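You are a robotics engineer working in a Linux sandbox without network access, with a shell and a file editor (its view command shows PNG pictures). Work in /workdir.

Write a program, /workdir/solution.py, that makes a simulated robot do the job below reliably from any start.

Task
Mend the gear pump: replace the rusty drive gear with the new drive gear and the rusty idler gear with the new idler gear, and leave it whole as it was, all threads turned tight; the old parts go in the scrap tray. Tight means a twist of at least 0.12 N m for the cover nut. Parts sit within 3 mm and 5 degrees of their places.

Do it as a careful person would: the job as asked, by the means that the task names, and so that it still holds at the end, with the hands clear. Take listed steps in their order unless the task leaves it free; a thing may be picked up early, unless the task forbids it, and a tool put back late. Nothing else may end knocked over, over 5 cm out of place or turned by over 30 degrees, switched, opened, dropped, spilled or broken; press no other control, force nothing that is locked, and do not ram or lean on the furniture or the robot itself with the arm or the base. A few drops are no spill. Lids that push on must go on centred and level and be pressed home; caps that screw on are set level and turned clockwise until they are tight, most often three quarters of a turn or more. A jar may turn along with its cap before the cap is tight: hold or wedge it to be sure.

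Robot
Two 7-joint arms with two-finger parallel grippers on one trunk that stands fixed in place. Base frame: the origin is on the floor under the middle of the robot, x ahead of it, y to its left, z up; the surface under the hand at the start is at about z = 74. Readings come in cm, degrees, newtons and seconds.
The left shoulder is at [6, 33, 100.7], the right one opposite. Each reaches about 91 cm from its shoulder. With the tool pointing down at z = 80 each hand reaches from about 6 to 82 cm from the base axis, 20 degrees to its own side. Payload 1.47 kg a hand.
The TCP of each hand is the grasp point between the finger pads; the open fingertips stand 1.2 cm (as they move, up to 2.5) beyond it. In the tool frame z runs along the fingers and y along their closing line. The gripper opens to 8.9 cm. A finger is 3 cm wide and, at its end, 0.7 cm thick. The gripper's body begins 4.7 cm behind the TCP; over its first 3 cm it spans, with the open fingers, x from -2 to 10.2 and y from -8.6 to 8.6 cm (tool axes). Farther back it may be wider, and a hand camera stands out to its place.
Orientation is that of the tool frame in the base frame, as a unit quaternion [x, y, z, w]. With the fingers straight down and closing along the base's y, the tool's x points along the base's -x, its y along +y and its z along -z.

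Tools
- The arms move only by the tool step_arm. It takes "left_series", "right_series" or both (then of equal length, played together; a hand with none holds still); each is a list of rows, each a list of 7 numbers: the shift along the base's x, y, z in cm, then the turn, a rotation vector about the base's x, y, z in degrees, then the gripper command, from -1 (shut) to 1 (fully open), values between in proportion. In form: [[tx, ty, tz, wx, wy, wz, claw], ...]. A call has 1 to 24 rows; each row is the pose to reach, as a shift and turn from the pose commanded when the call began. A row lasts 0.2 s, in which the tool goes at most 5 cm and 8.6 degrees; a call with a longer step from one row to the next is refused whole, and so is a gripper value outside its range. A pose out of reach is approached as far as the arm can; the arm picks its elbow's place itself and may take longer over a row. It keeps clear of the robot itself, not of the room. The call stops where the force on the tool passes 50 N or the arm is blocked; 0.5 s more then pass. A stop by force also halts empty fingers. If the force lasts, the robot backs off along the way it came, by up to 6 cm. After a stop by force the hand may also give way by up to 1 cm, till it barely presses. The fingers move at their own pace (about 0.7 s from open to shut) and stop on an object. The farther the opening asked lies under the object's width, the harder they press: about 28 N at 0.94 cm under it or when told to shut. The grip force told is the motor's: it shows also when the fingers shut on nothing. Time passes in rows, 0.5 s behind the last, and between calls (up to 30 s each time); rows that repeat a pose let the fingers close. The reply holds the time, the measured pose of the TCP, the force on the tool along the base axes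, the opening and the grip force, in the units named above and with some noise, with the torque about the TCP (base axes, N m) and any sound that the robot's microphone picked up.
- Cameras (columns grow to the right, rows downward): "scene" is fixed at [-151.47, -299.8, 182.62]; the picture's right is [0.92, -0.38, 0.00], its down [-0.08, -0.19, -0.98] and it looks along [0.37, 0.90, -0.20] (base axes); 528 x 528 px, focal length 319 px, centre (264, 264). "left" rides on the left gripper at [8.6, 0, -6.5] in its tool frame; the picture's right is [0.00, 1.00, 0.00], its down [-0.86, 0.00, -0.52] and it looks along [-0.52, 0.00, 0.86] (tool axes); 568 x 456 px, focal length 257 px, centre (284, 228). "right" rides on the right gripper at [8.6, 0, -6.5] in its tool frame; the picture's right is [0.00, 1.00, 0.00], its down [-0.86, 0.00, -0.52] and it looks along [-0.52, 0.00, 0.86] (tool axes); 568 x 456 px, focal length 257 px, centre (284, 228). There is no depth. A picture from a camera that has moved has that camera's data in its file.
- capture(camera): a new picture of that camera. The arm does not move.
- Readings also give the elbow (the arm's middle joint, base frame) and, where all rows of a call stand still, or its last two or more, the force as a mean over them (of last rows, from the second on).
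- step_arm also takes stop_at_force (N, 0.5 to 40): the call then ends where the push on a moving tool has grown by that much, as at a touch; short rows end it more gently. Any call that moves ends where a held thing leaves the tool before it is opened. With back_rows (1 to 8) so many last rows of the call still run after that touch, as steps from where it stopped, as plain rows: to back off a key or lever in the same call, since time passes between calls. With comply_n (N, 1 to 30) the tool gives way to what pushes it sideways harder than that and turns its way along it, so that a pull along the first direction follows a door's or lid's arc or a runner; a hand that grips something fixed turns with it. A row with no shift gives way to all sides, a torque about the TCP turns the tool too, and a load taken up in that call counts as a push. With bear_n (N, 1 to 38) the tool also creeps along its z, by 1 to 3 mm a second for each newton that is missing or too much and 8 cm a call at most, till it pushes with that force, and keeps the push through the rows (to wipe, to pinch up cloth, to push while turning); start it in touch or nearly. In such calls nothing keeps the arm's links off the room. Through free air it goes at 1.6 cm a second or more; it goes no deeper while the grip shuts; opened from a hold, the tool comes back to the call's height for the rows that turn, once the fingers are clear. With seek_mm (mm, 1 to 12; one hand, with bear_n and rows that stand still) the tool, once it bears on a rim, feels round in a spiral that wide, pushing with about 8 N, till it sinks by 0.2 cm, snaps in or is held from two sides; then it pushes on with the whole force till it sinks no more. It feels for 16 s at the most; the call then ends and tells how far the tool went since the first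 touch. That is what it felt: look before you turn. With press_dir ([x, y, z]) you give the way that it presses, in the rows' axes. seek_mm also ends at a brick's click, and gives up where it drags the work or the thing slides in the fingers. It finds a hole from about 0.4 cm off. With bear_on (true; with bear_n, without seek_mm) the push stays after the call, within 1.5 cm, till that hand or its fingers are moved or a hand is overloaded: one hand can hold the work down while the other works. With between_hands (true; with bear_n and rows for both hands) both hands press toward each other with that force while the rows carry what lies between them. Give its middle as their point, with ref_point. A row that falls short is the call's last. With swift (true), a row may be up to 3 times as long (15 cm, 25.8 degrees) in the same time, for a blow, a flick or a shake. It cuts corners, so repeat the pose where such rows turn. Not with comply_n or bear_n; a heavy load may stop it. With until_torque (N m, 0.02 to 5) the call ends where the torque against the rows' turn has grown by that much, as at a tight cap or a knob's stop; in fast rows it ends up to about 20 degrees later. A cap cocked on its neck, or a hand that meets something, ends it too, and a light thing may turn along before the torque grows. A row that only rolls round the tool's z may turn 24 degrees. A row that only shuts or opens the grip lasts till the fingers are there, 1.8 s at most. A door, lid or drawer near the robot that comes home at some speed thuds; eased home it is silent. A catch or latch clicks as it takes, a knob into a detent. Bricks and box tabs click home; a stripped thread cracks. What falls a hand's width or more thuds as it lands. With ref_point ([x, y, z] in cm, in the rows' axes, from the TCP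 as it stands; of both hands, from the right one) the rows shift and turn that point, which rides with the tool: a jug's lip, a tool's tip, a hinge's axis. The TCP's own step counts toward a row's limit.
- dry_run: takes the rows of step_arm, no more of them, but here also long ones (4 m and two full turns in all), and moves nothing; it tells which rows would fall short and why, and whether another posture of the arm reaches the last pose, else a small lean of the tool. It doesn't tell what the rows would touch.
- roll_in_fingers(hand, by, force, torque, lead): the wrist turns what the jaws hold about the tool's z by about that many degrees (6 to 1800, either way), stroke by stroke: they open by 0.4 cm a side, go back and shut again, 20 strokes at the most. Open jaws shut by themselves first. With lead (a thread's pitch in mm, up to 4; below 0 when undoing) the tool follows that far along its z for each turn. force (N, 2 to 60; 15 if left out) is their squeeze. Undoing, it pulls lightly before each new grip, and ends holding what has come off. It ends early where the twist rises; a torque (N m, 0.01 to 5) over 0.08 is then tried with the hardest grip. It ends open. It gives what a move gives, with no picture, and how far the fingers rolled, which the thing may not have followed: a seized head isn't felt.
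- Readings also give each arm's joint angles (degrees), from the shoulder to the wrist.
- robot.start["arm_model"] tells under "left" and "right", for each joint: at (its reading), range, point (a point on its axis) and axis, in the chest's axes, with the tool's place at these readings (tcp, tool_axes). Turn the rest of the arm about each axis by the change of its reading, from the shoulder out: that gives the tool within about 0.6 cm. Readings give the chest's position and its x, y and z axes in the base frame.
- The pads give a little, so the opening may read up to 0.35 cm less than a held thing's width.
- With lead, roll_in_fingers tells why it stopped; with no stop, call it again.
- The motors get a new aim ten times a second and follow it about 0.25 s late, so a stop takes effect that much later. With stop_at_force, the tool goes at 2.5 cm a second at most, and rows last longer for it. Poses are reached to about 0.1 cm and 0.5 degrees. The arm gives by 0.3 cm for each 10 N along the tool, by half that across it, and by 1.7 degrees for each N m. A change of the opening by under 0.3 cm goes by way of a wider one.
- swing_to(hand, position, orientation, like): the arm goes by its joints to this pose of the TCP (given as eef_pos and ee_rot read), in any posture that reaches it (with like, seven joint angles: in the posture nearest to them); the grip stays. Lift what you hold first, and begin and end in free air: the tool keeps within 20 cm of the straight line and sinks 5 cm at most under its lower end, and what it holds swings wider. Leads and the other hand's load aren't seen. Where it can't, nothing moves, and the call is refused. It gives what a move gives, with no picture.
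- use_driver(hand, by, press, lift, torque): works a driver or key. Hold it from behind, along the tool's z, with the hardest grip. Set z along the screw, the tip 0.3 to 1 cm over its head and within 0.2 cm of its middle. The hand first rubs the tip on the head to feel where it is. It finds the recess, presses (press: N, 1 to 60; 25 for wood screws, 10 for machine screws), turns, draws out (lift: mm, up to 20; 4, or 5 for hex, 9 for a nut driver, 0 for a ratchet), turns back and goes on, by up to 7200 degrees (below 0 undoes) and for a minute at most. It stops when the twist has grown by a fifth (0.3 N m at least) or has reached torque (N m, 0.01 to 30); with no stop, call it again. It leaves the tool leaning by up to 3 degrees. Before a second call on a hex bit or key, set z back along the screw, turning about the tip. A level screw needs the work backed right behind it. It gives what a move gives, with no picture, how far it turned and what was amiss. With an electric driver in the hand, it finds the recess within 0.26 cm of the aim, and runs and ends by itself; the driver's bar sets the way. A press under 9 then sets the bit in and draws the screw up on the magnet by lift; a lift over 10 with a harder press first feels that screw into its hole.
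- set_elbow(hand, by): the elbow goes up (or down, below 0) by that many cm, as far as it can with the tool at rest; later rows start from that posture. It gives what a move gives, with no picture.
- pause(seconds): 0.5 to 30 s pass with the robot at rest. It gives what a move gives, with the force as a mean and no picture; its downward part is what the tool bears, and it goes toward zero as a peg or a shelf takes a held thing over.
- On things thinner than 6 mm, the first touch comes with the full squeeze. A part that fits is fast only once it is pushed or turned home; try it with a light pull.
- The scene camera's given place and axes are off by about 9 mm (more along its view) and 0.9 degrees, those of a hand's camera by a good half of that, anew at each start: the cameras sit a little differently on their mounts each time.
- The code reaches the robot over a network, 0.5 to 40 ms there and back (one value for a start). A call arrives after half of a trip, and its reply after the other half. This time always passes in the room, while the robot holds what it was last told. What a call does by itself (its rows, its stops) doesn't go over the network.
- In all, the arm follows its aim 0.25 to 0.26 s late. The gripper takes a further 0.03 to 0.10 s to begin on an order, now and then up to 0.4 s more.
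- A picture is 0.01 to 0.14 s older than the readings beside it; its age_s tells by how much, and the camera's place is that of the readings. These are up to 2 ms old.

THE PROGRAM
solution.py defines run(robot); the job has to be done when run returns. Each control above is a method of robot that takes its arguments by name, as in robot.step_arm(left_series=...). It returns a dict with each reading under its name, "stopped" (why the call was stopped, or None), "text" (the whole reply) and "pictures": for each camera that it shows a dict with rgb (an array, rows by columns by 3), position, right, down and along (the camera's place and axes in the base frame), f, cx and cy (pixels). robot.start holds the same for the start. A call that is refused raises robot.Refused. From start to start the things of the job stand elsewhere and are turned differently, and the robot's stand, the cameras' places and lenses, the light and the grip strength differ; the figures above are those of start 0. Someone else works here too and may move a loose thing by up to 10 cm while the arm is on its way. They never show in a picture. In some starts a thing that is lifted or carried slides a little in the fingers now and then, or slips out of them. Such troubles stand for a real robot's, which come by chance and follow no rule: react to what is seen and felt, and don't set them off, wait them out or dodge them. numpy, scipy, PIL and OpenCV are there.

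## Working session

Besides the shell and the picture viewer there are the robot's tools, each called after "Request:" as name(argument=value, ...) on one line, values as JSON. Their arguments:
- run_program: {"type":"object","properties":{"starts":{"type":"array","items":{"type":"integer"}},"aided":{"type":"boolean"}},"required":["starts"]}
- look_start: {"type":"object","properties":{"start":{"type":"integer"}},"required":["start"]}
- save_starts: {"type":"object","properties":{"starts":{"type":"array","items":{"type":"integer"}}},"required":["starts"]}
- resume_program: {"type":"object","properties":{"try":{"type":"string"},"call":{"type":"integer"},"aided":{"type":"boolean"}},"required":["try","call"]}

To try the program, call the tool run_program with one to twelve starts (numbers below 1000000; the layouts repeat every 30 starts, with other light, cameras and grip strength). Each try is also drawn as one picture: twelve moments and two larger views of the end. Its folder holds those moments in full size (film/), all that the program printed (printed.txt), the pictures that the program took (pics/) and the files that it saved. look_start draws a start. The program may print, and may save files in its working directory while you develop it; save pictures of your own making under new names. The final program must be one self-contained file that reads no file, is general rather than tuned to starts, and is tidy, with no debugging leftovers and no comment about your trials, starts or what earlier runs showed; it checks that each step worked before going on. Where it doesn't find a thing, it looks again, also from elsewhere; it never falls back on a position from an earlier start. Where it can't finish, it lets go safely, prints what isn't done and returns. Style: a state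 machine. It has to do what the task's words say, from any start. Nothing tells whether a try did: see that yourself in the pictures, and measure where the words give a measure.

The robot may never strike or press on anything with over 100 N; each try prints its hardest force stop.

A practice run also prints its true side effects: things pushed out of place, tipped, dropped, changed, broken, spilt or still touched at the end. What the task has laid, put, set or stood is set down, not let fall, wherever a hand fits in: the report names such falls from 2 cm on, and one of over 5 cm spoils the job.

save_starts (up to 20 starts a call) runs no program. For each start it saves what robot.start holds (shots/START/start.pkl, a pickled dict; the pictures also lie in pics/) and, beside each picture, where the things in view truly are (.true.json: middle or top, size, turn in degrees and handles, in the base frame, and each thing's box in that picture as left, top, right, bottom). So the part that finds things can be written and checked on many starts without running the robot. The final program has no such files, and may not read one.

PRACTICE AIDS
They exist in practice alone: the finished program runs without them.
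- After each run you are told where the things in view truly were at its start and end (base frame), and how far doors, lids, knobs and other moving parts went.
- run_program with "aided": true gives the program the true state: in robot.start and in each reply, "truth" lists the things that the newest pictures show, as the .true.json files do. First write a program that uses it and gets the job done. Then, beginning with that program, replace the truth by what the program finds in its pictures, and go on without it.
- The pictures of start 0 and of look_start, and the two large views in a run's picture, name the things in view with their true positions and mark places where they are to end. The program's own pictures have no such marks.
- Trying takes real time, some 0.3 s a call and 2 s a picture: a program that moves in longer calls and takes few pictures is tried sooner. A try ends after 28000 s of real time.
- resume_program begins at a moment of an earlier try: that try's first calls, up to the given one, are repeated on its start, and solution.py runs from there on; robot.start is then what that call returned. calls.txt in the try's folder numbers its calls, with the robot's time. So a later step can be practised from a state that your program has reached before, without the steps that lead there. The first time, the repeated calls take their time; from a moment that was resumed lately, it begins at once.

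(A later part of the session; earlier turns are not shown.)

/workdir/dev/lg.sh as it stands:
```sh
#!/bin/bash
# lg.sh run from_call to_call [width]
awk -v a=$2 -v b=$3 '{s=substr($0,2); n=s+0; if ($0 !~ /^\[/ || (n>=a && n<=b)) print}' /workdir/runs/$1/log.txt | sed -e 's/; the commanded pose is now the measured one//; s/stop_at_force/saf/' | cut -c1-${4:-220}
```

```bash
cd /workdir/dev; cat x6.py; ./lg.sh 033_start123 100 160 220 | grep -v dry; echo ....; ./lg.sh 034_start123 600 680 200 | grep -v dry | head -70
```

```text
def SCRIPT(j):
    nut=j.part; _G['state']='script'
    def truth(tag):
        r=j.robot.capture(camera='left'); log(tag,_truth('cover nut'))
    hand,grip=j.grip_nut(1); truth('gripped')
    top=hand.aim
    for f in (4,8,12,18):
        st=hand.feel(lifted(top,1.2),f,pace=.15); truth(f'pull {f} {st}')
        if not st: return
        hand.move(top)
    tw=hand.twist_and_lean(hand.aim)[0]
    for a in (60,120,180):
        j.stroke(hand,nut,tw+a,pull=.25); truth(f'ccw {a} {hand.force}')
[111 t 173.7 r 178]    step_ l n3  [50.99 14.27 92.27] F [0.5, -0.4, 0.7] T [-0.01, 0.0, 0.0] op 8.86 0.0 j [17, 6, 6, 117, -1, 57, -145] 
[111 t 173.7 r 178]   GRIP left width 1.7 mounts True lean in part 0 twist,lean -145.0 0.0 gaps 0.75
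[113 t 174.7 r 180]   LOOK 21 left aim-tool [ 0.02  0.01  0.01  0.07 -0.12 -0.03]
[113 t 174.7 r 180]   REFIT cover nut seated score 0.69 change [ 0.   -0.    0.05] [ 0.   0.  -0.6] mid [50.98 14.31 84.69] y11.6 t0.1 TRUE [51.0, 14.3, 84.6] y102.0 t0 | [51.0, 2.7, 83.7] y-90.0 t0 0.2s
[114 t 176.2 r 181]    step_ l n1  [51.05 14.37 91.25] F [-1.0, -0.1, 0.6] T [-0.03, 0.0, -0.02] op 3.21 0.1 j [17, 7, 6, 118, -1, 55, -146] 
[115 t 178.9 r 184]    step_ l n10 {'saf': 6} [51.   14.38 86.73] F [-0.3, -0.8, -0.2] T [0.02, 0.04, 0.0] op 3.21 0.1 j [17, 10, 6, 122, -1, 48, -145] 
[116 t 180.2 r 185]    step_ l n3  [51.02 14.33 86.77] F [-0.02, -0.3, 0.02] T [0.02, 0.02, 0.02] op 1.7 27.8 j [17, 10, 6, 122, -1, 48, -145] 
[117 t 180.2 r 186] gripped [51.0, 14.3, 84.6] y102.0 t0 | [51.0, 2.7, 83.7] y-90.0 t0
[118 t 181.4 r 187]    step_ l n8 {'saf': 4} [51.02 14.33 86.77] F [0.4, -0.7, -0.4] T [-0.01, -0.03, 0.0] op 1.7 27.9 j [17, 10, 6, 122, -1, 48, -145] stopped in row 3 (left hand): FORCE; lies on the row's line, as far 
[119 t 181.4 r 188] pull 4 True [51.0, 14.3, 84.6] y102.0 t0 | [51.0, 2.7, 83.7] y-90.0 t0
[120 t 182.2 r 189]    step_ l n1  [51.02 14.33 86.77] F [-0.08, -0.18, -0.1] T [-0.02, -0.02, 0.0] op 1.7 28.3 j [17, 10, 6, 122, -1, 48, -145] 
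[121 t 184.3 r 192]    step_ l n8 {'saf': 8} [51.02 14.31 87.98] F [0.1, 0.3, 0.0] T [0.01, 0.04, 0.01] op 1.7 28.6 j [17, 9, 6, 121, -1, 50, -145] 
[122 t 184.3 r 193] pull 8 False [51.0, 14.3, 85.8] y102.0 t0 | [51.0, 2.7, 83.7] y-90.0 t0
....
[600 t1402.1 r1171]    step_ l n17  [51.03 14.29 86.07] F [4.62, 0.6, -2.46] T [-0.02, -0.03, 0.04] op 1.67 27.9 j [26, 11, -3, 122, 1, 47, 150] 
[601 t1403.6 r1172]    step_ l n8 {'saf': 10} [51.03 14.29 86.07] F [-0.4, 1.1, 0.6] T [-0.03, -0.01, 0.05] op 1.67 28.0 j [26, 11, -3, 122, 1, 47, 150] stopped in row 5 (left hand): FORCE; lies on th
[602 t1404.4 r1173]    step_ l n1  [51.03 14.28 86.07] F [0.15, 1.8, 0.09] T [-0.04, -0.03, 0.02] op 1.67 28.0 j [26, 11, -3, 122, 1, 47, 149] 
[603 t1408.9 r1177]    step_ l n16  [50.91 14.32 86.79] F [-0.2, 2.2, -0.3] T [0.05, -0.02, 0.0] op 1.67 27.4 j [-1, 11, 25, 122, -6, 48, -146] 
[604 t1412.8 r1181]    step_ l n17  [51.   14.31 86.82] F [2.08, 1.73, -4.42] T [0.11, -0.02, 0.01] op 1.73 27.5 j [25, 10, -2, 122, 0, 48, 149] 
[605 t1414.3 r1183]    step_ l n8 {'saf': 10} [51.   14.32 86.82] F [0.2, 1.0, 0.1] T [0.05, -0.03, 0.0] op 1.69 27.8 j [25, 10, -2, 122, 1, 48, 149] stopped in row 5 (left hand): FORCE; lies on the r
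[606 t1415.0 r1184]    step_ l n1  [51.   14.32 86.82] F [-0.43, 2.29, 0.02] T [0.04, 0.0, 0.01] op 1.69 28.1 j [25, 10, -2, 122, 1, 48, 149] 
[607 t1419.6 r1187]    step_ l n16  [50.9  14.32 86.59] F [-0.7, 1.7, 0.0] T [0.04, 0.0, -0.01] op 1.69 28.0 j [-1, 11, 25, 122, -7, 48, -145] 
[608 t1423.5 r1192]    step_ l n17  [50.98 14.29 86.58] F [3.59, 0.1, -0.1] T [-0.05, -0.1, 0.0] op 1.73 27.7 j [26, 10, -3, 122, 0, 48, 150] 
[609 t1425.1 r1194]    step_ l n8 {'saf': 10} [50.99 14.3  86.58] F [1.1, 1.3, -0.1] T [0.0, 0.01, -0.01] op 1.69 28.1 j [25, 11, -3, 122, 0, 48, 150] stopped in row 5 (left hand): FORCE; lies on the 
[610 t1425.8 r1195]    step_ l n1  [50.99 14.3  86.58] F [0.66, 2.36, 0.21] T [0.02, 0.0, -0.01] op 1.69 27.4 j [25, 11, -3, 122, 0, 48, 150] 
[611 t1430.5 r1198]    step_ l n16  [50.93 14.34 86.37] F [0.2, 2.6, -0.3] T [0.1, 0.02, -0.03] op 1.69 27.8 j [-2, 12, 25, 122, -7, 47, -146] 
[612 t1434.4 r1202]    step_ l n17  [51.02 14.27 86.36] F [2.04, 1.46, 0.25] T [-0.02, -0.05, 0.01] op 1.69 27.7 j [26, 11, -3, 122, 0, 47, 150] 
[613 t1435.8 r1204]    step_ l n8 {'saf': 10} [51.02 14.27 86.36] F [-0.7, 0.5, 0.9] T [-0.05, 0.01, 0.0] op 1.69 28.1 j [26, 11, -3, 122, 0, 47, 149] stopped in row 4 (left hand): FORCE; lies on the 
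[614 t1436.5 r1204]    step_ l n1  [51.02 14.27 86.36] F [1.51, 1.37, 0.04] T [-0.02, 0.01, 0.01] op 1.69 28.3 j [26, 11, -3, 122, 0, 47, 149] 
[615 t1441.2 r1208]    step_ l n16  [51.01 14.32 86.09] F [-0.6, 2.1, 0.1] T [0.05, 0.0, -0.02] op 1.69 27.7 j [-2, 12, 26, 122, -7, 47, -145] 
[616 t1445.2 r1212]    step_ l n17  [51.01 14.29 86.05] F [4.47, 0.11, -4.11] T [0.0, -0.08, -0.06] op 1.69 27.7 j [26, 11, -3, 122, 0, 47, 150] 
[617 t1446.7 r1213]    step_ l n8 {'saf': 10} [51.01 14.29 86.05] F [0.5, 0.1, -0.3] T [0.04, 0.0, -0.01] op 1.69 27.9 j [26, 11, -3, 122, 1, 47, 150] stopped in row 5 (left hand): FORCE; lies on the 
[618 t1447.4 r1214]    step_ l n1  [51.01 14.29 86.05] F [1.66, 0.82, -0.1] T [0.05, 0.06, -0.02] op 1.69 28.3 j [26, 11, -3, 122, 0, 47, 150] 
[619 t1452.1 r1218]    step_ l n16  [50.91 14.31 86.86] F [-1.9, 2.1, 1.0] T [0.04, 0.0, 0.02] op 1.69 28.0 j [-2, 11, 25, 122, -7, 48, -145] 
[620 t1456.1 r1222]    step_ l n17  [51.02 14.26 86.87] F [4.52, -1.48, -3.41] T [-0.07, -0.05, -0.01] op 1.72 28.0 j [25, 10, -2, 122, 0, 48, 150] 
[621 t1457.6 r1224]    step_ l n8 {'saf': 10} [51.02 14.27 86.87] F [-0.2, 0.3, 0.7] T [0.0, -0.03, 0.0] op 1.69 27.8 j [25, 10, -2, 122, 0, 48, 150] stopped in row 5 (left hand): FORCE; lies on the r
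[622 t1458.3 r1225]    step_ l n1  [51.03 14.27 86.87] F [2.07, -0.68, 0.1] T [0.01, -0.13, 0.02] op 1.69 27.7 j [25, 10, -2, 122, 0, 48, 149] 
[623 t1463.0 r1228]    step_ l n16  [50.94 14.3  86.67] F [-0.6, 2.8, 0.0] T [0.04, 0.0, 0.05] op 1.73 27.7 j [-2, 11, 25, 122, -7, 48, -145] 
[624 t1467.0 r1233]    step_ l n17  [51.01 14.28 86.68] F [3.67, -0.87, -2.71] T [-0.03, -0.03, 0.01] op 1.73 27.8 j [25, 10, -3, 122, 0, 48, 150] 
[625 t1468.4 r1234]    step_ l n8 {'saf': 10} [51.01 14.28 86.68] F [0.3, -0.2, -0.7] T [-0.01, -0.02, 0.0] op 1.68 27.9 j [25, 10, -3, 122, 0, 48, 150] stopped in row 4 (left hand): FORCE; lies on th
[626 t1469.2 r1235]    step_ l n1  [51.01 14.28 86.68] F [2.33, 0.45, -0.08] T [-0.03, -0.04, 0.04] op 1.68 28.1 j [25, 10, -3, 122, 0, 48, 149] 
[627 t1473.9 r1238]    step_ l n16  [50.98 14.31 86.42] F [-0.1, 3.2, 0.0] T [0.11, -0.02, 0.02] op 1.68 27.7 j [-2, 12, 25, 122, -7, 48, -145] 
[627 t1473.9 r1238] PRINT In unscrew: the nut does not come off
[627 t1473.9 r1238] STATE recover cover nut rss 138
[628 t1475.0 r1239]    step_ l n2  [50.94 14.2  86.43] F [0.29, 0.5, 0.18] T [0.01, -0.01, 0.0] op 3.24 0.1 j [-2, 12, 25, 122, -7, 48, -145] 
[629 t1475.7 r1239]    step_ l n1  [50.95 14.2  89.65] F [-0.3, 0.3, 0.1] T [-0.02, 0.01, 0.03] op 3.24 0.1 j [-2, 9, 26, 120, -5, 52, -147] 
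[629 t1475.7 r1239] STATE unscrew cover nut rss 138
[631 t1477.0 r1240]    step_ l n1  [50.9  14.22 91.95] F [0.2, 0.3, 0.3] T [0.01, -0.01, -0.01] op 8.89 0.1 j [-2, 7, 26, 118, -4, 56, -148] 
[631 t1477.0 r1240]   GRIP left width 1.7 mounts True lean in part 0 twist,lean -150.0 0.0 gaps 0.75
[633 t1478.1 r1242]   LOOK 29 left aim-tool [ 0.07  0.1   0.32 -0.01  0.23  0.35]
[633 t1478.1 r1242]   REFIT cover nut seated score 0.66 change [ 0.   -0.01  0.05] [ 0.   0.  -0.1] mid [50.98 14.31 84.71] y127.4 t0.0 TRUE [51.0, 14.3, 84.6] y97.0 t0 | [51.0, 2.7, 83.7] y-90.0 t0 0
[634 t1479.7 r1243]    step_ l n1  [50.92 14.24 90.97] F [0.0, 0.8, -0.3] T [0.0, -0.02, 0.03] op 3.16 0.1 j [-2, 8, 26, 119, -4, 55, -147] 
[635 t1482.2 r1245]    step_ l n10 {'saf': 6} [50.89 14.3  86.51] F [-0.2, -0.2, -0.5] T [0.01, -0.01, -0.02] op 3.16 0.0 j [-2, 12, 25, 122, -7, 48, -145] 
[636 t1483.7 r1246]    step_ l n3  [50.9  14.3  86.54] F [0.07, 0.08, 0.16] T [0.01, -0.01, 0.0] op 1.68 27.7 j [-2, 12, 25, 122, -7, 48, -145] 
[637 t1487.7 r1251]    step_ l n17  [50.95 14.38 86.5 ] F [2.98, 0.88, -4.66] T [0.0, -0.08, 0.01] op 1.68 27.8 j [25, 10, -3, 122, 1, 48, 149] 
[638 t1489.3 r1253]    step_ l n8 {'saf': 10} [50.95 14.38 86.5 ] F [0.8, 2.2, -0.8] T [0.01, 0.04, 0.04] op 1.68 27.9 j [25, 10, -3, 122, 1, 48, 149] stopped in row 5 (left hand): FORCE; lies on the 
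[639 t1490.0 r1254]    step_ l n1  [50.95 14.38 86.5 ] F [0.43, 2.04, 0.07] T [-0.03, -0.05, 0.01] op 1.68 27.2 j [25, 11, -3, 122, 1, 48, 149] 
[640 t1494.7 r1258]    step_ l n16  [50.88 14.29 86.29] F [0.0, 2.7, -0.1] T [0.03, 0.01, -0.04] op 1.68 28.2 j [-2, 12, 26, 122, -7, 47, -145] 
[641 t1498.7 r1264]    step_ l n17  [51.01 14.31 86.28] F [4.79, -1.1, -3.58] T [-0.01, -0.19, 0.02] op 1.72 27.8 j [26, 11, -3, 122, 1, 47, 149] 
[642 t1500.2 r1266]    step_ l n8 {'saf': 10} [51.01 14.32 86.28] F [4.4, 0.1, -0.6] T [-0.02, 0.02, 0.03] op 1.71 27.8 j [25, 11, -3, 122, 1, 47, 149] stopped in row 5 (left hand): FORCE; lies on the
[643 t1500.9 r1267]    step_ l n1  [51.01 14.32 86.28] F [2.58, -0.68, 0.2] T [-0.01, 0.01, 0.02] op 1.71 27.7 j [25, 11, -3, 122, 1, 47, 149] 
[644 t1505.6 r1271]    step_ l n16  [50.84 14.32 86.79] F [-0.6, 0.1, -0.1] T [0.02, -0.02, -0.01] op 1.71 28.2 j [-1, 11, 25, 122, -6, 48, -146] 
[645 t1509.5 r1277]    step_ l n17  [51.04 14.29 86.84] F [5.17, -0.46, -0.02] T [-0.02, -0.04, 0.0] op 1.71 28.0 j [25, 10, -2, 122, 0, 48, 150] 
[646 t1511.0 r1279]    step_ l n8 {'saf': 10} [51.03 14.3  86.84] F [3.3, -0.5, -0.9] T [-0.04, -0.06, 0.02] op 1.71 28.0 j [25, 10, -2, 122, 0, 48, 150] stopped in row 5 (left hand): FORCE; lies on t
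[647 t1511.8 r1280]    step_ l n1  [51.04 14.29 86.84] F [3.21, -0.38, 0.07] T [0.03, -0.14, 0.06] op 1.71 28.0 j [25, 10, -2, 122, 1, 48, 150] 
[648 t1516.5 r1284]    step_ l n16  [50.91 14.32 86.65] F [0.3, 2.3, -0.1] T [0.06, -0.01, 0.0] op 1.71 27.8 j [-1, 11, 25, 122, -6, 48, -146] 
[649 t1520.5 r1289]    step_ l n17  [50.97 14.31 86.65] F [4.38, -0.66, -0.25] T [-0.01, -0.01, -0.01] op 1.71 27.6 j [25, 10, -3, 122, 1, 48, 150] 
[650 t1521.8 r1291]    step_ l n8 {'saf': 10} [50.97 14.31 86.65] F [3.5, -0.6, 0.1] T [0.0, 0.03, 0.02] op 1.71 28.0 j [25, 10, -2, 122, 1, 48, 150] stopped in row 4 (left hand): FORCE; lies on the r
[651 t1522.6 r1292]    step_ l n1  [50.97 14.31 86.65] F [2.98, 0.27, -0.11] T [-0.02, -0.02, -0.03] op 1.71 27.8 j [25, 10, -2, 122, 1, 48, 150] 
[652 t1527.3 r1297]    step_ l n16  [50.89 14.32 86.35] F [-0.3, 2.1, -0.8] T [0.05, -0.01, 0.0] op 1.72 27.8 j [-2, 12, 25, 122, -6, 48, -146] 
[653 t1531.2 r1302]    step_ l n17  [50.98 14.3  86.44] F [4.83, 0.11, -0.18] T [-0.06, -0.09, 0.0] op 1.72 27.5 j [25, 11, -3, 122, 1, 48, 150] 
[654 t1532.8 r1305]    step_ l n8 {'saf': 10} [50.98 14.31 86.44] F [2.4, 1.7, 0.7] T [-0.03, -0.02, -0.02] op 1.72 28.1 j [25, 11, -3, 122, 1, 48, 150] stopped in row 5 (left hand): FORCE; lies on th
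[655 t1533.5 r1306]    step_ l n1  [50.98 14.31 86.44] F [3.06, 1.05, 0.03] T [-0.02, -0.04, 0.04] op 1.72 28.1 j [25, 11, -3, 122, 1, 47, 150] 
[656 t1538.2 r1311]    step_ l n16  [50.85 14.31 86.24] F [-1.3, 0.7, 0.1] T [0.05, 0.02, 0.0] op 1.66 27.9 j [-2, 12, 26, 122, -6, 48, -146] 
[657 t1542.1 r1317]    step_ l n17  [51.02 14.26 86.3 ] F [4.51, -0.24, 0.02] T [-0.02, -0.14, -0.03] op 1.66 27.7 j [26, 11, -3, 122, 1, 47, 150] 
[658 t1543.7 r1319]    step_ l n8 {'saf': 10} [51.02 14.26 86.3 ] F [2.8, -0.7, 0.5] T [-0.04, 0.03, 0.03] op 1.66 27.4 j [26, 11, -3, 122, 1, 47, 150] stopped in row 5 (left hand): FORCE; lies on the
[659 t1544.4 r1321]    step_ l n1  [51.03 14.26 86.3 ] F [2.92, 0.02, -0.36] T [-0.01, -0.14, 0.0] op 1.66 28.3 j [26, 11, -3, 122, 1, 47, 150] 
[660 t1549.1 r1326]    step_ l n16  [50.88 14.3  86.82] F [-0.2, 1.7, 0.9] T [0.06, 0.0, 0.0] op 1.71 28.2 j [-1, 11, 25, 122, -6, 48, -146] 
[661 t1553.1 r1331]    step_ l n17  [50.98 14.31 86.85] F [4.43, -0.11, -3.99] T [-0.03, -0.05, -0.01] op 1.71 27.8 j [25, 10, -2, 122, 0, 48, 150] 
[662 t1554.5 r1334]    step_ l n8 {'saf': 10} [50.98 14.32 86.85] F [0.1, -0.7, 0.1] T [-0.03, 0.01, 0.02] op 1.7 27.8 j [25, 10, -2, 122, 1, 48, 150] stopped in row 5 (left hand): FORCE; lies on the 
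[663 t1555.3 r1335]    step_ l n1  [50.98 14.32 86.85] F [2.28, 0.59, -0.07] T [0.0, 0.0, 0.01] op 1.7 28.0 j [25, 10, -2, 122, 1, 48, 149] 
[664 t1560.0 r1340]    step_ l n16  [50.91 14.31 86.68] F [-0.1, 1.0, 0.1] T [0.05, -0.02, -0.03] op 1.7 27.5 j [-1, 11, 25, 122, -6, 48, -146] 
[665 t1564.0 r1346]    step_ l n17  [51.01 14.3  86.66] F [4.46, -0.12, -4.34] T [0.01, -0.1, -0.01] op 1.71 28.1 j [25, 10, -3, 122, 1, 48, 150] 
[666 t1565.4 r1349]    step_ l n8 {'saf': 10} [51.   14.32 86.67] F [2.7, -1.0, 0.1] T [-0.03, -0.07, 0.02] op 1.68 28.3 j [25, 10, -3, 122, 1, 48, 149] stopped in row 5 (left hand): FORCE; lies on th
```

```bash
cd /workdir/dev; ./lg.sh 034_start123 666 740 200 | grep -v dry | head -80
```

```text
[666 t1565.4 r1349]    step_ l n8 {'saf': 10} [51.   14.32 86.67] F [2.7, -1.0, 0.1] T [-0.03, -0.07, 0.02] op 1.68 28.3 j [25, 10, -3, 122, 1, 48, 149] stopped in row 5 (left hand): FORCE; lies on th
[667 t1566.2 r1350]    step_ l n1  [51.   14.31 86.67] F [3.32, -0.12, -0.21] T [-0.06, -0.01, -0.02] op 1.68 28.2 j [25, 10, -3, 122, 1, 48, 149] 
[668 t1570.7 r1355]    step_ l n16  [50.94 14.34 86.5 ] F [-0.7, 1.1, 0.7] T [0.03, 0.0, 0.0] op 1.68 27.9 j [-2, 11, 25, 122, -6, 47, -146] 
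[669 t1574.6 r1360]    step_ l n17  [50.98 14.32 86.51] F [5.03, -0.75, -4.45] T [-0.03, -0.14, 0.02] op 1.7 26.9 j [26, 10, -3, 122, 0, 47, 150] 
[670 t1576.1 r1363]    step_ l n8 {'saf': 10} [50.98 14.33 86.51] F [3.7, -0.5, 0.8] T [-0.01, -0.04, -0.02] op 1.67 27.8 j [26, 10, -3, 122, 1, 47, 150] stopped in row 5 (left hand): FORCE; lies on t
[671 t1576.8 r1365]    step_ l n1  [50.98 14.33 86.51] F [2.61, 0.12, -0.09] T [-0.08, 0.0, -0.03] op 1.67 28.1 j [25, 10, -3, 122, 1, 47, 150] 
[672 t1581.3 r1369]    step_ l n16  [50.89 14.31 86.25] F [-0.5, 1.3, 1.1] T [0.06, 0.03, 0.0] op 1.67 27.9 j [-2, 12, 25, 122, -7, 47, -145] 
[673 t1585.3 r1375]    step_ l n17  [50.99 14.31 86.29] F [4.05, 0.87, -3.78] T [-0.04, -0.12, -0.01] op 1.73 27.9 j [26, 11, -3, 122, 1, 47, 150] 
[674 t1586.7 r1378]    step_ l n8 {'saf': 10} [51.   14.32 86.29] F [0.2, 0.4, -0.2] T [-0.01, -0.01, 0.05] op 1.68 27.5 j [26, 11, -3, 122, 1, 47, 149] stopped in row 4 (left hand): FORCE; lies on th
[675 t1587.5 r1379]    step_ l n1  [51.   14.32 86.29] F [2.6, 0.53, -0.32] T [-0.07, -0.01, 0.0] op 1.68 27.7 j [26, 11, -3, 122, 1, 47, 149] 
[676 t1592.0 r1384]    step_ l n16  [50.86 14.32 86.74] F [0.0, 0.5, 0.1] T [0.03, 0.03, -0.01] op 1.68 28.0 j [-1, 11, 25, 122, -6, 48, -146] 
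[677 t1595.9 r1390]    step_ l n17  [51.   14.32 86.86] F [4.31, -0.45, -2.63] T [-0.08, -0.04, 0.01] op 1.68 27.6 j [25, 10, -2, 122, 1, 48, 149] 
[678 t1597.4 r1392]    step_ l n8 {'saf': 10} [51.   14.32 86.86] F [2.8, -0.8, -0.1] T [-0.01, -0.07, -0.01] op 1.68 27.7 j [25, 10, -2, 122, 1, 48, 149] stopped in row 5 (left hand): FORCE; lies on 
[679 t1598.2 r1393]    step_ l n1  [51.   14.32 86.86] F [3.25, -0.37, -0.18] T [-0.06, 0.0, -0.03] op 1.68 27.9 j [25, 10, -2, 122, 1, 48, 149] 
[680 t1602.7 r1398]    step_ l n16  [50.89 14.31 86.6 ] F [-0.6, 1.5, 0.3] T [0.03, -0.01, -0.01] op 1.68 27.4 j [-2, 12, 25, 122, -6, 48, -146] 
[681 t1606.6 r1403]    step_ l n17  [51.03 14.27 86.68] F [4.73, -1.48, -4.0] T [-0.03, 0.07, 0.02] op 1.68 28.0 j [25, 10, -2, 122, 1, 48, 149] 
[682 t1608.0 r1406]    step_ l n8 {'saf': 10} [51.03 14.28 86.68] F [3.0, -0.5, -0.2] T [0.0, -0.02, -0.02] op 1.68 27.6 j [25, 10, -2, 122, 1, 48, 149] stopped in row 4 (left hand): FORCE; lies on th
[683 t1608.8 r1407]    step_ l n1  [51.03 14.28 86.68] F [3.47, -0.87, -0.12] T [-0.02, 0.0, 0.02] op 1.68 27.8 j [25, 10, -2, 122, 1, 48, 149] 
[684 t1613.5 r1412]    step_ l n16  [50.88 14.3  86.43] F [0.0, 0.5, 0.8] T [0.06, -0.01, -0.01] op 1.72 28.2 j [-2, 12, 25, 122, -7, 48, -145] 
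[685 t1617.4 r1417]    step_ l n17  [50.98 14.34 86.45] F [4.75, -0.06, -4.23] T [0.0, -0.08, 0.01] op 1.72 28.0 j [25, 10, -3, 122, 1, 47, 149] 
[686 t1619.0 r1420]    step_ l n8 {'saf': 10} [50.98 14.35 86.46] F [1.3, 2.4, 0.2] T [-0.04, -0.05, 0.02] op 1.72 28.0 j [25, 11, -3, 122, 1, 48, 149] stopped in row 5 (left hand): FORCE; lies on the
[687 t1619.8 r1421]    step_ l n1  [50.98 14.35 86.46] F [0.57, 2.36, 0.09] T [-0.03, 0.02, 0.0] op 1.72 28.2 j [25, 11, -3, 122, 1, 48, 149] 
[688 t1624.7 r1426]    step_ l n16  [50.92 14.31 86.17] F [-0.1, 0.4, -0.7] T [0.05, 0.0, 0.0] op 1.68 27.9 j [-2, 12, 26, 122, -7, 47, -145] 
[689 t1628.6 r1432]    step_ l n17  [50.92 14.2  86.51] F [-0.06, 0.26, 0.45] T [-0.01, -0.02, -0.01] op 1.96 27.9 j [26, 11, -3, 122, 1, 48, 149] 
[690 t1630.8 r1435]    step_ l n8 {'saf': 10} [50.91 14.27 87.66] F [0.3, -0.1, 0.6] T [-0.02, 0.04, 0.04] op 1.96 28.1 j [26, 10, -3, 121, 1, 50, 149] 
[691 t1631.7 r1436]    step_ l n2  [50.92 14.26 87.67] F [-0.22, 0.62, -0.07] T [0.02, -0.01, 0.01] op 1.96 27.5 j [26, 10, -3, 121, 1, 50, 149] 
[691 t1631.7 r1436] STATE set_aside cover nut rss 138
[693 t1635.1 r1442]    step_ l n10  [51.34 25.94 89.94] F [0.0, 0.3, -0.1] T [0.06, -0.02, 0.0] op 1.96 28.4 j [11, 2, -3, 126, 0, 52, 8] 
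[695 t1636.1 r1444]   LOOK 30 left aim-tool [ 0.12  0.03  0.45 -0.11  0.11  0.46]
[695 t1636.1 r1445]   REFIT cover nut held score 0.48 change [ 0.   -0.03 -0.75] [-0.1 -0.4 -0. ] mid [51.36 26.01 88.59] y-60.5 t0.3 TRUE [51.3, 26.0, 88.4] y-179.0 t0 | [51.0, 2.7, 83.7] y-90.0 t0 0
[695 t1636.1 r1445]   SLID
[697 t1637.7 r1448]    step_ l n1  [54.43 26.   89.62] F [-0.1, 0.5, 0.5] T [0.0, -0.01, 0.02] op 1.96 28.1 j [11, 8, -3, 119, 0, 52, 8] 
[699 t1638.7 r1450]   LOOK 31 left aim-tool [ 0.09 -0.02  0.46 -0.04 -0.24  0.46]
[699 t1638.7 r1450]   REFIT cover nut held score 0.49 change [ 0.   -0.   -0.01] [ 0.  -0.2 -0. ] mid [54.43 26.04 88.25] y-60.5 t0.5 TRUE [54.3, 26.0, 88.1] y-179.0 t0 | [51.0, 2.7, 83.7] y-90.0 t0 0
[699 t1638.7 r1450]   PLACE [54.5  26.   74.06] tilt 0 twist,lean 8.0 0.0 cam 0.0
[700 t1644.2 r1457]    step_ l n24 {'saf': 5} [54.32 25.89 77.61] F [0.5, -0.4, -1.0] T [0.01, -0.04, -0.02] op 1.96 27.8 j [11, 21, -2, 125, 1, 34, 7] 
[701 t1644.9 r1458]    step_ l n1 {'saf': 5} [54.36 25.91 77.15] F [0.3, 0.0, 0.2] T [0.02, -0.02, -0.01] op 1.96 27.8 j [11, 22, -2, 125, 1, 33, 7] 
[702 t1646.4 r1460]    step_ l n16 {'saf': 3} [54.43 25.91 76.56] F [-0.2, -1.1, 0.3] T [0.0, 0.02, 0.0] op 1.96 27.9 j [10, 22, -2, 125, 1, 32, 7] stopped in row 5 (left hand): FORCE; lies on the row
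[703 t1647.5 r1461]    step_ l n2  [54.43 25.91 76.56] F [-0.09, 0.42, -0.14] T [0.02, -0.01, 0.05] op 3.24 0.0 j [10, 22, -2, 125, 1, 32, 7] 
[704 t1648.6 r1462]    step_ l n2  [54.32 25.93 83.64] F [0.6, -0.5, -0.5] T [0.01, 0.0, 0.04] op 3.24 0.1 j [11, 14, -2, 123, 1, 42, 8] 
[704 t1648.6 r1462] STATE unscrew cover nut rss 165
[705 t1649.5 r1463]    step_ l n2  [54.45 25.93 89.96] F [-0.4, 1.0, 0.1] T [-0.05, 0.0, 0.0] op 3.24 0.0 j [11, 8, -2, 119, 0, 52, 8] 
[707 t1652.8 r1466]    step_ l n13  [50.99  2.71 91.22] F [0.1, 0.1, 0.0] T [0.0, 0.01, -0.02] op 8.89 0.0 j [14, 18, 22, 105, -8, 59, -141] 
[707 t1652.8 r1466]   GRIP left width 1.7 mounts True lean in part 0 twist,lean -146.0 0.0 gaps 0.4
[709 t1653.8 r1468]   LOOK 32 left aim-tool [ 0.06  0.03  0.08 -0.12  0.23  0.63]
[709 t1653.8 r1468]   REFIT cover nut seated score 0.73 change [ 0.    0.   -0.01] [ 0.  -0.   1.4] mid [51.01  2.72 83.69] y1.6 t0.0 TRUE [54.4, 25.9, 74.7] y-179.0 t0 | [51.0, 2.7, 83.7] y-90.0 t0 0
[710 t1654.8 r1469]    step_ l n1  [50.98  2.64 90.32] F [0.5, -1.0, -0.3] T [0.0, 0.01, 0.02] op 3.19 0.0 j [14, 19, 22, 105, -8, 58, -140] 
[711 t1657.3 r1472]    step_ l n10 {'saf': 6} [50.93  2.66 85.83] F [-0.2, 0.0, -0.1] T [0.01, -0.01, -0.02] op 3.19 0.0 j [15, 22, 21, 108, -10, 52, -138] 
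[712 t1658.7 r1474]    step_ l n3  [50.87  2.73 85.81] F [-0.42, 0.52, 0.27] T [0.04, 0.0, 0.0] op 1.74 28.1 j [15, 22, 21, 109, -10, 51, -138] 
[713 t1662.4 r1484]    step_ l n16  [50.95  2.79 85.94] F [1.79, 2.47, -2.69] T [-0.08, -0.02, -0.02] op 1.74 28.0 j [54, 22, -22, 108, 10, 52, 143] 
[714 t1667.1 r1490]    step_ l n16  [50.93  2.73 85.9 ] F [-0.6, 1.3, 0.4] T [0.01, 0.0, 0.01] op 1.63 27.8 j [16, 22, 20, 109, -10, 51, -144] 
[715 t1671.0 r1498]    step_ l n17  [50.96  2.78 86.04] F [1.39, 1.86, -4.09] T [-0.02, -0.06, 0.05] op 1.63 27.6 j [56, 22, -24, 109, 11, 51, 142] 
[716 t1676.2 r1503]    step_ l n16  [50.97  2.7  86.03] F [-0.5, 1.0, 0.3] T [0.05, 0.02, -0.03] op 1.63 27.6 j [14, 22, 22, 108, -10, 52, -143] 
[717 t1680.1 r1509]    step_ l n17  [50.97  2.75 86.17] F [2.09, 1.76, -4.0] T [-0.05, -0.04, -0.03] op 1.63 27.7 j [54, 22, -22, 109, 10, 52, 143] 
[718 t1685.1 r1513]    step_ l n16  [50.98  2.71 86.22] F [-0.1, 0.7, 1.4] T [0.07, 0.01, -0.03] op 1.63 27.5 j [14, 22, 23, 108, -11, 52, -143] 
[719 t1689.0 r1519]    step_ l n17  [50.97  2.7  86.36] F [4.29, 0.38, -3.57] T [-0.01, -0.01, 0.01] op 1.63 27.4 j [53, 21, -21, 109, 10, 52, 143] 
[720 t1694.0 r1524]    step_ l n16  [50.93  2.74 86.23] F [-0.4, 1.1, -0.5] T [0.03, 0.01, 0.01] op 1.63 27.7 j [13, 22, 23, 108, -11, 52, -143] 
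[721 t1697.9 r1530]    step_ l n17  [50.94  2.75 86.37] F [1.71, 1.83, -3.87] T [-0.02, -0.04, 0.03] op 1.63 27.5 j [53, 21, -20, 108, 9, 52, 143] 
[722 t1703.6 r1536]    step_ l n16  [50.89  2.73 86.47] F [-1.5, 1.5, 0.3] T [0.05, -0.02, 0.02] op 1.63 28.2 j [13, 22, 24, 108, -11, 52, -143] 
[723 t1707.6 r1542]    step_ l n17  [50.96  2.8  86.59] F [2.05, 1.69, -3.51] T [-0.06, -0.02, 0.0] op 1.63 28.6 j [52, 21, -20, 108, 9, 52, 144] 
[724 t1712.9 r1547]    step_ l n16  [50.95  2.7  86.47] F [-0.2, 1.9, 0.6] T [0.03, 0.02, 0.0] op 1.63 27.5 j [12, 22, 24, 108, -11, 52, -143] 
[725 t1716.8 r1553]    step_ l n17  [50.98  2.77 86.62] F [1.44, 1.94, -3.52] T [-0.03, -0.02, 0.04] op 1.63 28.0 j [52, 21, -20, 108, 8, 52, 144] 
[726 t1722.2 r1558]    step_ l n16  [50.94  2.72 86.65] F [0.0, 1.6, 0.5] T [0.02, 0.02, -0.02] op 1.74 28.1 j [12, 22, 24, 108, -11, 52, -143] 
[727 t1726.3 r1565]    step_ l n17  [50.94  2.66 87.04] F [-0.15, 0.44, 0.15] T [-0.01, -0.01, -0.02] op 1.68 27.7 j [51, 21, -19, 108, 8, 53, 144] 
[728 t1728.4 r1568]    step_ l n8 {'saf': 10} [50.93  2.69 88.19] F [1.0, -0.6, 0.2] T [0.0, -0.02, 0.0] op 1.68 27.7 j [51, 20, -19, 107, 8, 54, 144] 
[729 t1729.3 r1569]    step_ l n2  [50.93  2.69 88.18] F [0.08, 0.22, -0.08] T [0.0, 0.0, -0.04] op 1.68 28.4 j [51, 20, -19, 107, 8, 54, 144] 
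[729 t1729.3 r1569] STATE set_aside cover nut rss 165
[731 t1732.7 r1574]    step_ l n10  [46.93 26.04 90.39] F [-0.3, -0.3, 0.2] T [-0.02, -0.01, 0.03] op 1.68 27.4 j [36, -6, -26, 134, -3, 51, 72] 
[733 t1733.8 r1576]   LOOK 33 left aim-tool [0.05 0.03 0.01 0.04 0.16 0.41]
[733 t1733.8 r1577]   REFIT cover nut held score 0.60 change [-0.07 -0.03 -0.06] [-0.1  0.8 -0. ] mid [46.9  25.92 88.36] y-120.5 t0.8 TRUE [54.4, 25.9, 74.7] y-179.0 t0 | [46.9, 25.9, 88.3] y89.0 t0 
[733 t1733.8 r1577]   PLACE [47.   26.   74.06] tilt 0 twist,lean 70.0 0.0 cam 0.0
[734 t1739.2 r1584]    step_ l n24 {'saf': 5} [46.9  25.98 78.41] F [-0.8, 0.4, 0.1] T [-0.06, 0.01, 0.0] op 1.68 27.6 j [39, 11, -28, 140, 10, 30, 62] 
[735 t1741.5 r1587]    step_ l n16 {'saf': 3} [46.93 25.97 76.82] F [0.5, 0.2, 0.9] T [0.01, 0.02, 0.03] op 1.68 28.0 j [38, 13, -27, 140, 13, 28, 60] stopped in row 9 (left hand): FORCE; lies on the 
[736 t1742.6 r1588]    step_ l n2  [46.93 25.97 76.82] F [-0.29, 0.06, -0.09] T [0.03, 0.02, 0.02] op 3.23 0.0 j [38, 13, -27, 140, 13, 28, 60] 
[737 t1743.5 r1588]    step_ l n2  [46.96 26.03 83.83] F [-0.3, 1.2, -0.5] T [0.01, 0.01, 0.0] op 3.23 0.2 j [40, 2, -30, 139, 1, 40, 68] 
[737 t1743.5 r1588] STATE pick_up pump cover rss 175
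```

```bash
cd /workdir/dev; ./lg.sh 032_start123 60 125 200 | grep -v dry | head -80
```

```text
[ 60 t  74.2 r 113]   LOOK 14 left aim-tool [-0.01 -0.03 -0.07  0.    0.    0.04]
[ 62 t  76.2 r 114]    step_ l n7  [60.52  7.46 89.62] F [0.5, 0.1, -0.1] T [0.0, 0.0, 0.01] op 8.86 0.0 j [5, 31, 25, 89, -15, 63, -36] 
[ 64 t  77.2 r 116]   LOOK 15 left aim-tool [-0.02  0.04 -0.06 -0.19  0.13 -0.01]
[ 66 t  79.2 r 118]    step_ l n7  [57.69  8.7  89.28] F [0.1, 0.1, -0.2] T [-0.01, 0.01, 0.03] op 8.86 0.1 j [-10, 18, 38, 116, -19, 36, -92] 
[ 68 t  80.2 r 121]   LOOK 16 left aim-tool [ 0.09  0.05 -0.14 -0.2  -0.18  0.21]
[ 68 t  80.2 r 123]   FIND_GEAR drive [60.11  7.55 77.94] axis [0. 0. 1.] 0.60 TRUE [60.1, 7.6, 78.7] y64.0 t0 1.7s
[ 68 t  80.2 r 123]   EXAMINE [60.5   7.5  74.06] 2.5 True [('new drive gear', 'loose')]
[ 68 t  80.2 r 123] STATE unscrew cover nut rss 342
[ 69 t  82.8 r 125]    step_ l n1  [57.76  8.75 90.08] F [0.7, -0.1, -0.3] T [-0.02, -0.02, 0.0] op 8.86 0.1 j [-11, 18, 38, 115, -18, 37, -93] 
[ 71 t  84.7 r 127]    step_ l n3  [51.01 14.3  91.29] F [-0.4, 0.2, -0.4] T [0.04, 0.02, -0.05] op 8.86 0.0 j [-15, 8, 39, 118, -6, 55, -92] 
[ 71 t  84.7 r 127]   GRIP left width 1.7 mounts True lean in part 0 twist,lean -97.0 0.0 gaps 0.4
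[ 73 t  85.8 r 129]   LOOK 17 left aim-tool [-0.04  0.02  0.01  0.1   0.06  0.02]
[ 73 t  85.8 r 129]   REFIT cover nut seated score 0.65 change [ 0.02 -0.01 -0.06] [0.  0.1 2.2] mid [50.99 14.32 83.65] y2.4 t0.1 TRUE [51.0, 14.3, 83.7] y-90.0 t0 | [51.0, 2.7, 83.7] y-90.0 t0 0.2s
[ 74 t  87.2 r 130]    step_ l n1  [51.   14.36 90.28] F [0.5, -0.4, -0.7] T [-0.01, 0.0, 0.02] op 3.16 0.0 j [-15, 9, 39, 119, -7, 54, -90] 
[ 75 t  89.9 r 133]    step_ l n10 {'saf': 6} [50.95 14.33 85.73] F [0.1, 0.2, 0.2] T [-0.01, 0.0, 0.02] op 3.16 0.0 j [-13, 14, 37, 122, -12, 47, -87] 
[ 76 t  91.4 r 137]    step_ l n3  [50.98 14.31 85.77] F [0.1, -0.27, 0.04] T [-0.02, -0.04, -0.08] op 1.72 27.5 j [-13, 14, 37, 122, -12, 47, -87] 
[ 77 t  94.8 r 146]    step_ l n14  [50.98 14.34 85.87] F [2.73, -1.33, -5.71] T [-0.02, -0.09, -0.02] op 1.72 28.2 j [15, 11, 8, 122, -2, 47, 152] 
[ 78 t  99.7 r 152]    step_ l n16  [50.96 14.33 85.86] F [0.6, -1.1, -0.1] T [-0.01, -0.01, -0.03] op 1.68 27.7 j [-16, 15, 40, 122, -13, 47, -141] 
[ 79 t 103.6 r 161]    step_ l n17  [50.99 14.32 85.99] F [2.49, -1.49, -6.6] T [-0.07, -0.02, 0.0] op 1.68 27.8 j [18, 11, 5, 122, -1, 47, 151] 
[ 80 t 108.6 r 166]    step_ l n16  [51.02 14.3  85.99] F [2.8, -0.3, 0.5] T [-0.04, 0.0, 0.01] op 1.68 27.5 j [-10, 14, 34, 122, -10, 48, -143] 
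[ 81 t 112.5 r 174]    step_ l n17  [51.   14.31 86.13] F [2.78, -1.48, -5.79] T [-0.04, -0.1, -0.03] op 1.68 28.2 j [21, 11, 2, 122, 0, 47, 150] 
[ 82 t 117.6 r 179]    step_ l n16  [50.96 14.31 86.16] F [-1.0, -0.2, 0.3] T [0.02, -0.01, -0.01] op 1.68 28.0 j [-7, 13, 30, 122, -9, 48, -144] 
[ 83 t 121.5 r 186]    step_ l n17  [50.97 14.34 86.27] F [1.32, -1.04, -4.95] T [-0.01, 0.0, 0.02] op 1.68 28.1 j [23, 11, 0, 122, 0, 47, 150] 
[ 84 t 126.5 r 191]    step_ l n16  [50.94 14.32 86.3 ] F [0.1, -1.5, 1.0] T [-0.01, 0.03, -0.02] op 1.68 27.3 j [-5, 12, 28, 122, -8, 47, -145] 
[ 85 t 130.4 r 199]    step_ l n17  [50.97 14.38 86.42] F [1.7, -1.3, -4.28] T [-0.07, -0.01, 0.05] op 1.68 28.3 j [24, 11, -1, 122, 0, 48, 150] 
[ 86 t 135.4 r 203]    step_ l n16  [50.94 14.33 86.37] F [0.2, -0.9, -0.3] T [-0.02, -0.02, -0.02] op 1.68 27.8 j [-3, 12, 27, 122, -7, 48, -144] 
[ 87 t 139.3 r 212]    step_ l n17  [50.95 14.35 86.52] F [2.51, -1.53, -4.36] T [-0.04, -0.06, 0.01] op 1.68 27.8 j [24, 10, -2, 122, 0, 48, 150] 
[ 88 t 144.2 r 217]    step_ l n16  [50.96 14.32 86.51] F [-0.5, -0.5, 0.6] T [0.01, -0.01, -0.03] op 1.68 27.8 j [-2, 12, 26, 122, -7, 48, -145] 
[ 89 t 148.2 r 224]    step_ l n17  [50.96 14.32 86.63] F [2.26, -1.3, -6.59] T [-0.04, -0.08, 0.01] op 1.68 27.5 j [25, 10, -2, 122, 1, 48, 150] 
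[ 90 t 153.1 r 229]    step_ l n16  [50.98 14.3  86.68] F [0.0, 0.9, 0.4] T [-0.02, 0.0, -0.01] op 1.68 27.4 j [-2, 12, 25, 122, -6, 48, -146] 
[ 91 t 157.0 r 236]    step_ l n17  [51.   14.35 87.01] F [-0.04, -0.02, -0.11] T [0.01, 0.0, 0.01] op 1.68 27.9 j [25, 10, -3, 121, 1, 48, 150] 
[ 92 t 158.4 r 238]    step_ l n4 {'saf': 5} [50.94 14.36 88.26] F [0.6, 0.3, -0.2] T [0.02, 0.0, -0.01] op 1.68 28.0 j [25, 9, -3, 121, 0, 50, 150] 
[ 93 t 159.3 r 239]    step_ l n2  [50.95 14.36 88.27] F [0.22, 0.06, -0.01] T [-0.01, 0.0, 0.0] op 1.68 27.9 j [25, 9, -3, 121, 0, 50, 150] 
[ 93 t 159.3 r 239] STATE set_aside cover nut rss 342
[ 94 t 159.3 r 241] INJECT cover nut row 0 of 8
[ 96 t 162.6 r 244] PRINT In set_aside: the cover nut slipped out of the fingers
[ 96 t 162.6 r 244] STATE recover cover nut rss 342
[ 97 t 163.9 r 246]    step_ l n2  [51.07 18.19 90.45] F [0.05, 0.0, 0.07] T [0.01, 0.02, -0.01] op 3.21 0.2 j [22, 5, -4, 122, 0, 53, 128] 
[ 97 t 163.9 r 246] STATE hunt cover nut rss 342
[ 99 t 165.3 r 247]    step_ l n4  [51.07 14.36 94.09] F [1.7, 0.5, -0.3] T [0.02, 0.0, 0.0] op 8.91 0.1 j [22, 5, 1, 116, 0, 60, 75] 
[101 t 166.4 r 249]   LOOK 18 left aim-tool [-0.09 -0.01 -0.05 -0.26  0.    0.16]
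[103 t 168.4 r 251]    step_ l n7  [51.07 14.31 94.04] F [0.1, 0.2, 0.3] T [-0.01, 0.02, -0.04] op 8.91 0.1 j [17, 5, 6, 116, 0, 59, -45] 
[105 t 169.4 r 253]   LOOK 19 left aim-tool [-0.09  0.05  0.01  0.13  0.19  0.04]
[107 t 171.4 r 255]    step_ l n7  [47.87 15.67 93.62] F [-0.7, -0.7, -0.4] T [-0.01, -0.03, 0.02] op 8.91 0.1 j [17, -10, 6, 138, 2, 38, -136] 
[109 t 172.4 r 258]   LOOK 20 left aim-tool [-0.03 -0.06  0.05 -0.37 -0.35  0.23]
[109 t 172.4 r 259]   FIND_NUT [46.92 13.56 74.06] [-0.  -0.  22.7] 0.34 TRUE [51.0, 14.3, 84.6] y102.0 t0 | [51.0, 2.7, 83.7] y-90.0 t0 0.5s
[109 t 172.4 r 259]   FIND_NUT [54.45 13.6  75.91] [69.  69.7 69.7] 0.37 TRUE [51.0, 14.3, 84.6] y102.0 t0 | [51.0, 2.7, 83.7] y-90.0 t0 0.5s
[109 t 172.4 r 260]   FIND_NUT [50.69 10.62 83.81] [73.1 62.9 62.9] 0.35 TRUE [51.0, 14.3, 84.6] y102.0 t0 | [51.0, 2.7, 83.7] y-90.0 t0 0.9s
[109 t 172.4 r 261]   REFIT cover nut seated score 0.33 change [-0.01 -0.01  0.58] [ 0. -0. 17.] mid [50.96 14.32 84.29] y17.1 t0.0 TRUE [51.0, 14.3, 84.6] y102.0 t0 | [51.0, 2.7, 83.7] y-90.0 t0 0.6s
[109 t 172.4 r 261]   REFIT cover nut seated score 0.64 change [ 0.   -0.01  0.23] [ 0.1 -0.  12. ] mid [50.98 14.31 84.64] y12.1 t0.1 TRUE [51.0, 14.3, 84.6] y102.0 t0 | [51.0, 2.7, 83.7] y-90.0 t0 0
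[109 t 172.4 r 262]   REFIT cover nut seated score 0.64 change [ 0.   -0.01 -0.46] [ 0.1 -0.  11.9] mid [50.98 14.31 84.64] y12.1 t0.1 TRUE [51.0, 14.3, 84.6] y102.0 t0 | [51.0, 2.7, 83.7] y-90.0 t0 0
[109 t 172.4 r 262]   COLOUR_FITS cover nut True 0.0s
[109 t 172.4 r 262]   EXAMINE [50.97 14.33 74.06] 4.0 True [('cover nut', 'stud')]
[109 t 172.4 r 262] STATE unscrew cover nut rss 342
[111 t 177.8 r 266]    step_ l n3  [50.99 14.32 92.23] F [0.5, 0.4, 0.5] T [-0.01, 0.0, 0.01] op 8.91 0.0 j [17, 6, 6, 117, -1, 57, -145] 
[111 t 177.8 r 266]   GRIP left width 1.7 mounts True lean in part 0 twist,lean -145.0 0.0 gaps 0.75
[113 t 178.8 r 268]   LOOK 21 left aim-tool [-0.   -0.01  0.03 -0.06 -0.01  0.21]
[113 t 178.8 r 268]   REFIT cover nut seated score 0.69 change [ 0.   -0.01  0.03] [0.  0.  0.5] mid [50.98 14.3  84.67] y12.6 t0.1 TRUE [51.0, 14.3, 84.6] y102.0 t0 | [51.0, 2.7, 83.7] y-90.0 t0 0.2s
[114 t 180.3 r 269]    step_ l n1  [51.01 14.32 91.18] F [-0.6, 1.0, -0.4] T [-0.02, 0.02, 0.01] op 3.18 0.0 j [17, 7, 6, 118, -1, 55, -144] 
[115 t 182.8 r 271]    step_ l n10 {'saf': 6} [51.06 14.36 86.79] F [1.1, 0.1, -0.2] T [0.02, -0.01, 0.02] op 3.18 0.0 j [17, 11, 6, 121, -2, 48, -144] 
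[116 t 184.2 r 273]    step_ l n3  [51.06 14.32 86.77] F [0.16, -0.37, -0.27] T [-0.05, 0.01, 0.0] op 1.66 28.1 j [17, 10, 6, 121, -1, 48, -144] 
[117 t 187.9 r 279]    step_ l n16  [50.96 14.36 86.83] F [-2.3, 0.36, -6.1] T [0.04, 0.01, 0.02] op 1.66 27.9 j [44, 11, -22, 121, 6, 49, 146] 
[118 t 193.3 r 284]    step_ l n16  [51.06 14.33 86.9 ] F [0.7, -0.6, 0.1] T [0.0, 0.0, -0.03] op 1.66 27.5 j [14, 10, 8, 121, -2, 48, -149] 
[119 t 197.2 r 290]    step_ l n17  [51.03 14.31 86.95] F [-1.2, -0.66, -6.67] T [-0.05, 0.02, -0.04] op 1.75 27.7 j [41, 11, -19, 121, 5, 49, 146] 
[120 t 202.7 r 296]    step_ l n16  [51.08 14.34 86.98] F [1.5, -0.9, -0.2] T [0.03, -0.01, -0.01] op 1.69 28.0 j [12, 10, 10, 121, -2, 48, -149] 
[121 t 206.7 r 302]    step_ l n17  [51.02 14.29 87.11] F [2.34, -2.56, -0.34] T [-0.04, 0.01, 0.01] op 1.69 27.9 j [39, 11, -17, 121, 4, 49, 147] 
[122 t 207.7 r 305]    step_ l n4 {'saf': 5} [51.02 14.29 87.11] F [-1.0, -0.9, 0.3] T [0.01, 0.04, 0.05] op 1.69 27.7 j [39, 11, -17, 121, 4, 49, 147] stopped in row 3 (left hand): FORCE; lies on the
[123 t 208.4 r 306]    step_ l n1  [51.02 14.3  87.11] F [-0.27, -1.44, 0.07] T [-0.02, 0.05, 0.03] op 1.69 27.9 j [38, 11, -17, 121, 4, 49, 147] 
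[124 t 213.0 r 310]    step_ l n16  [51.06 14.33 86.91] F [-0.5, -0.8, -0.3] T [0.03, 0.04, -0.01] op 1.69 28.2 j [10, 11, 13, 121, -3, 48, -148] 
[125 t 216.9 r 316]    step_ l n17  [50.99 14.34 86.95] F [0.47, -0.6, -6.98] T [0.01, 0.0, 0.0] op 1.73 27.6 j [38, 11, -16, 121, 4, 49, 147] 
```

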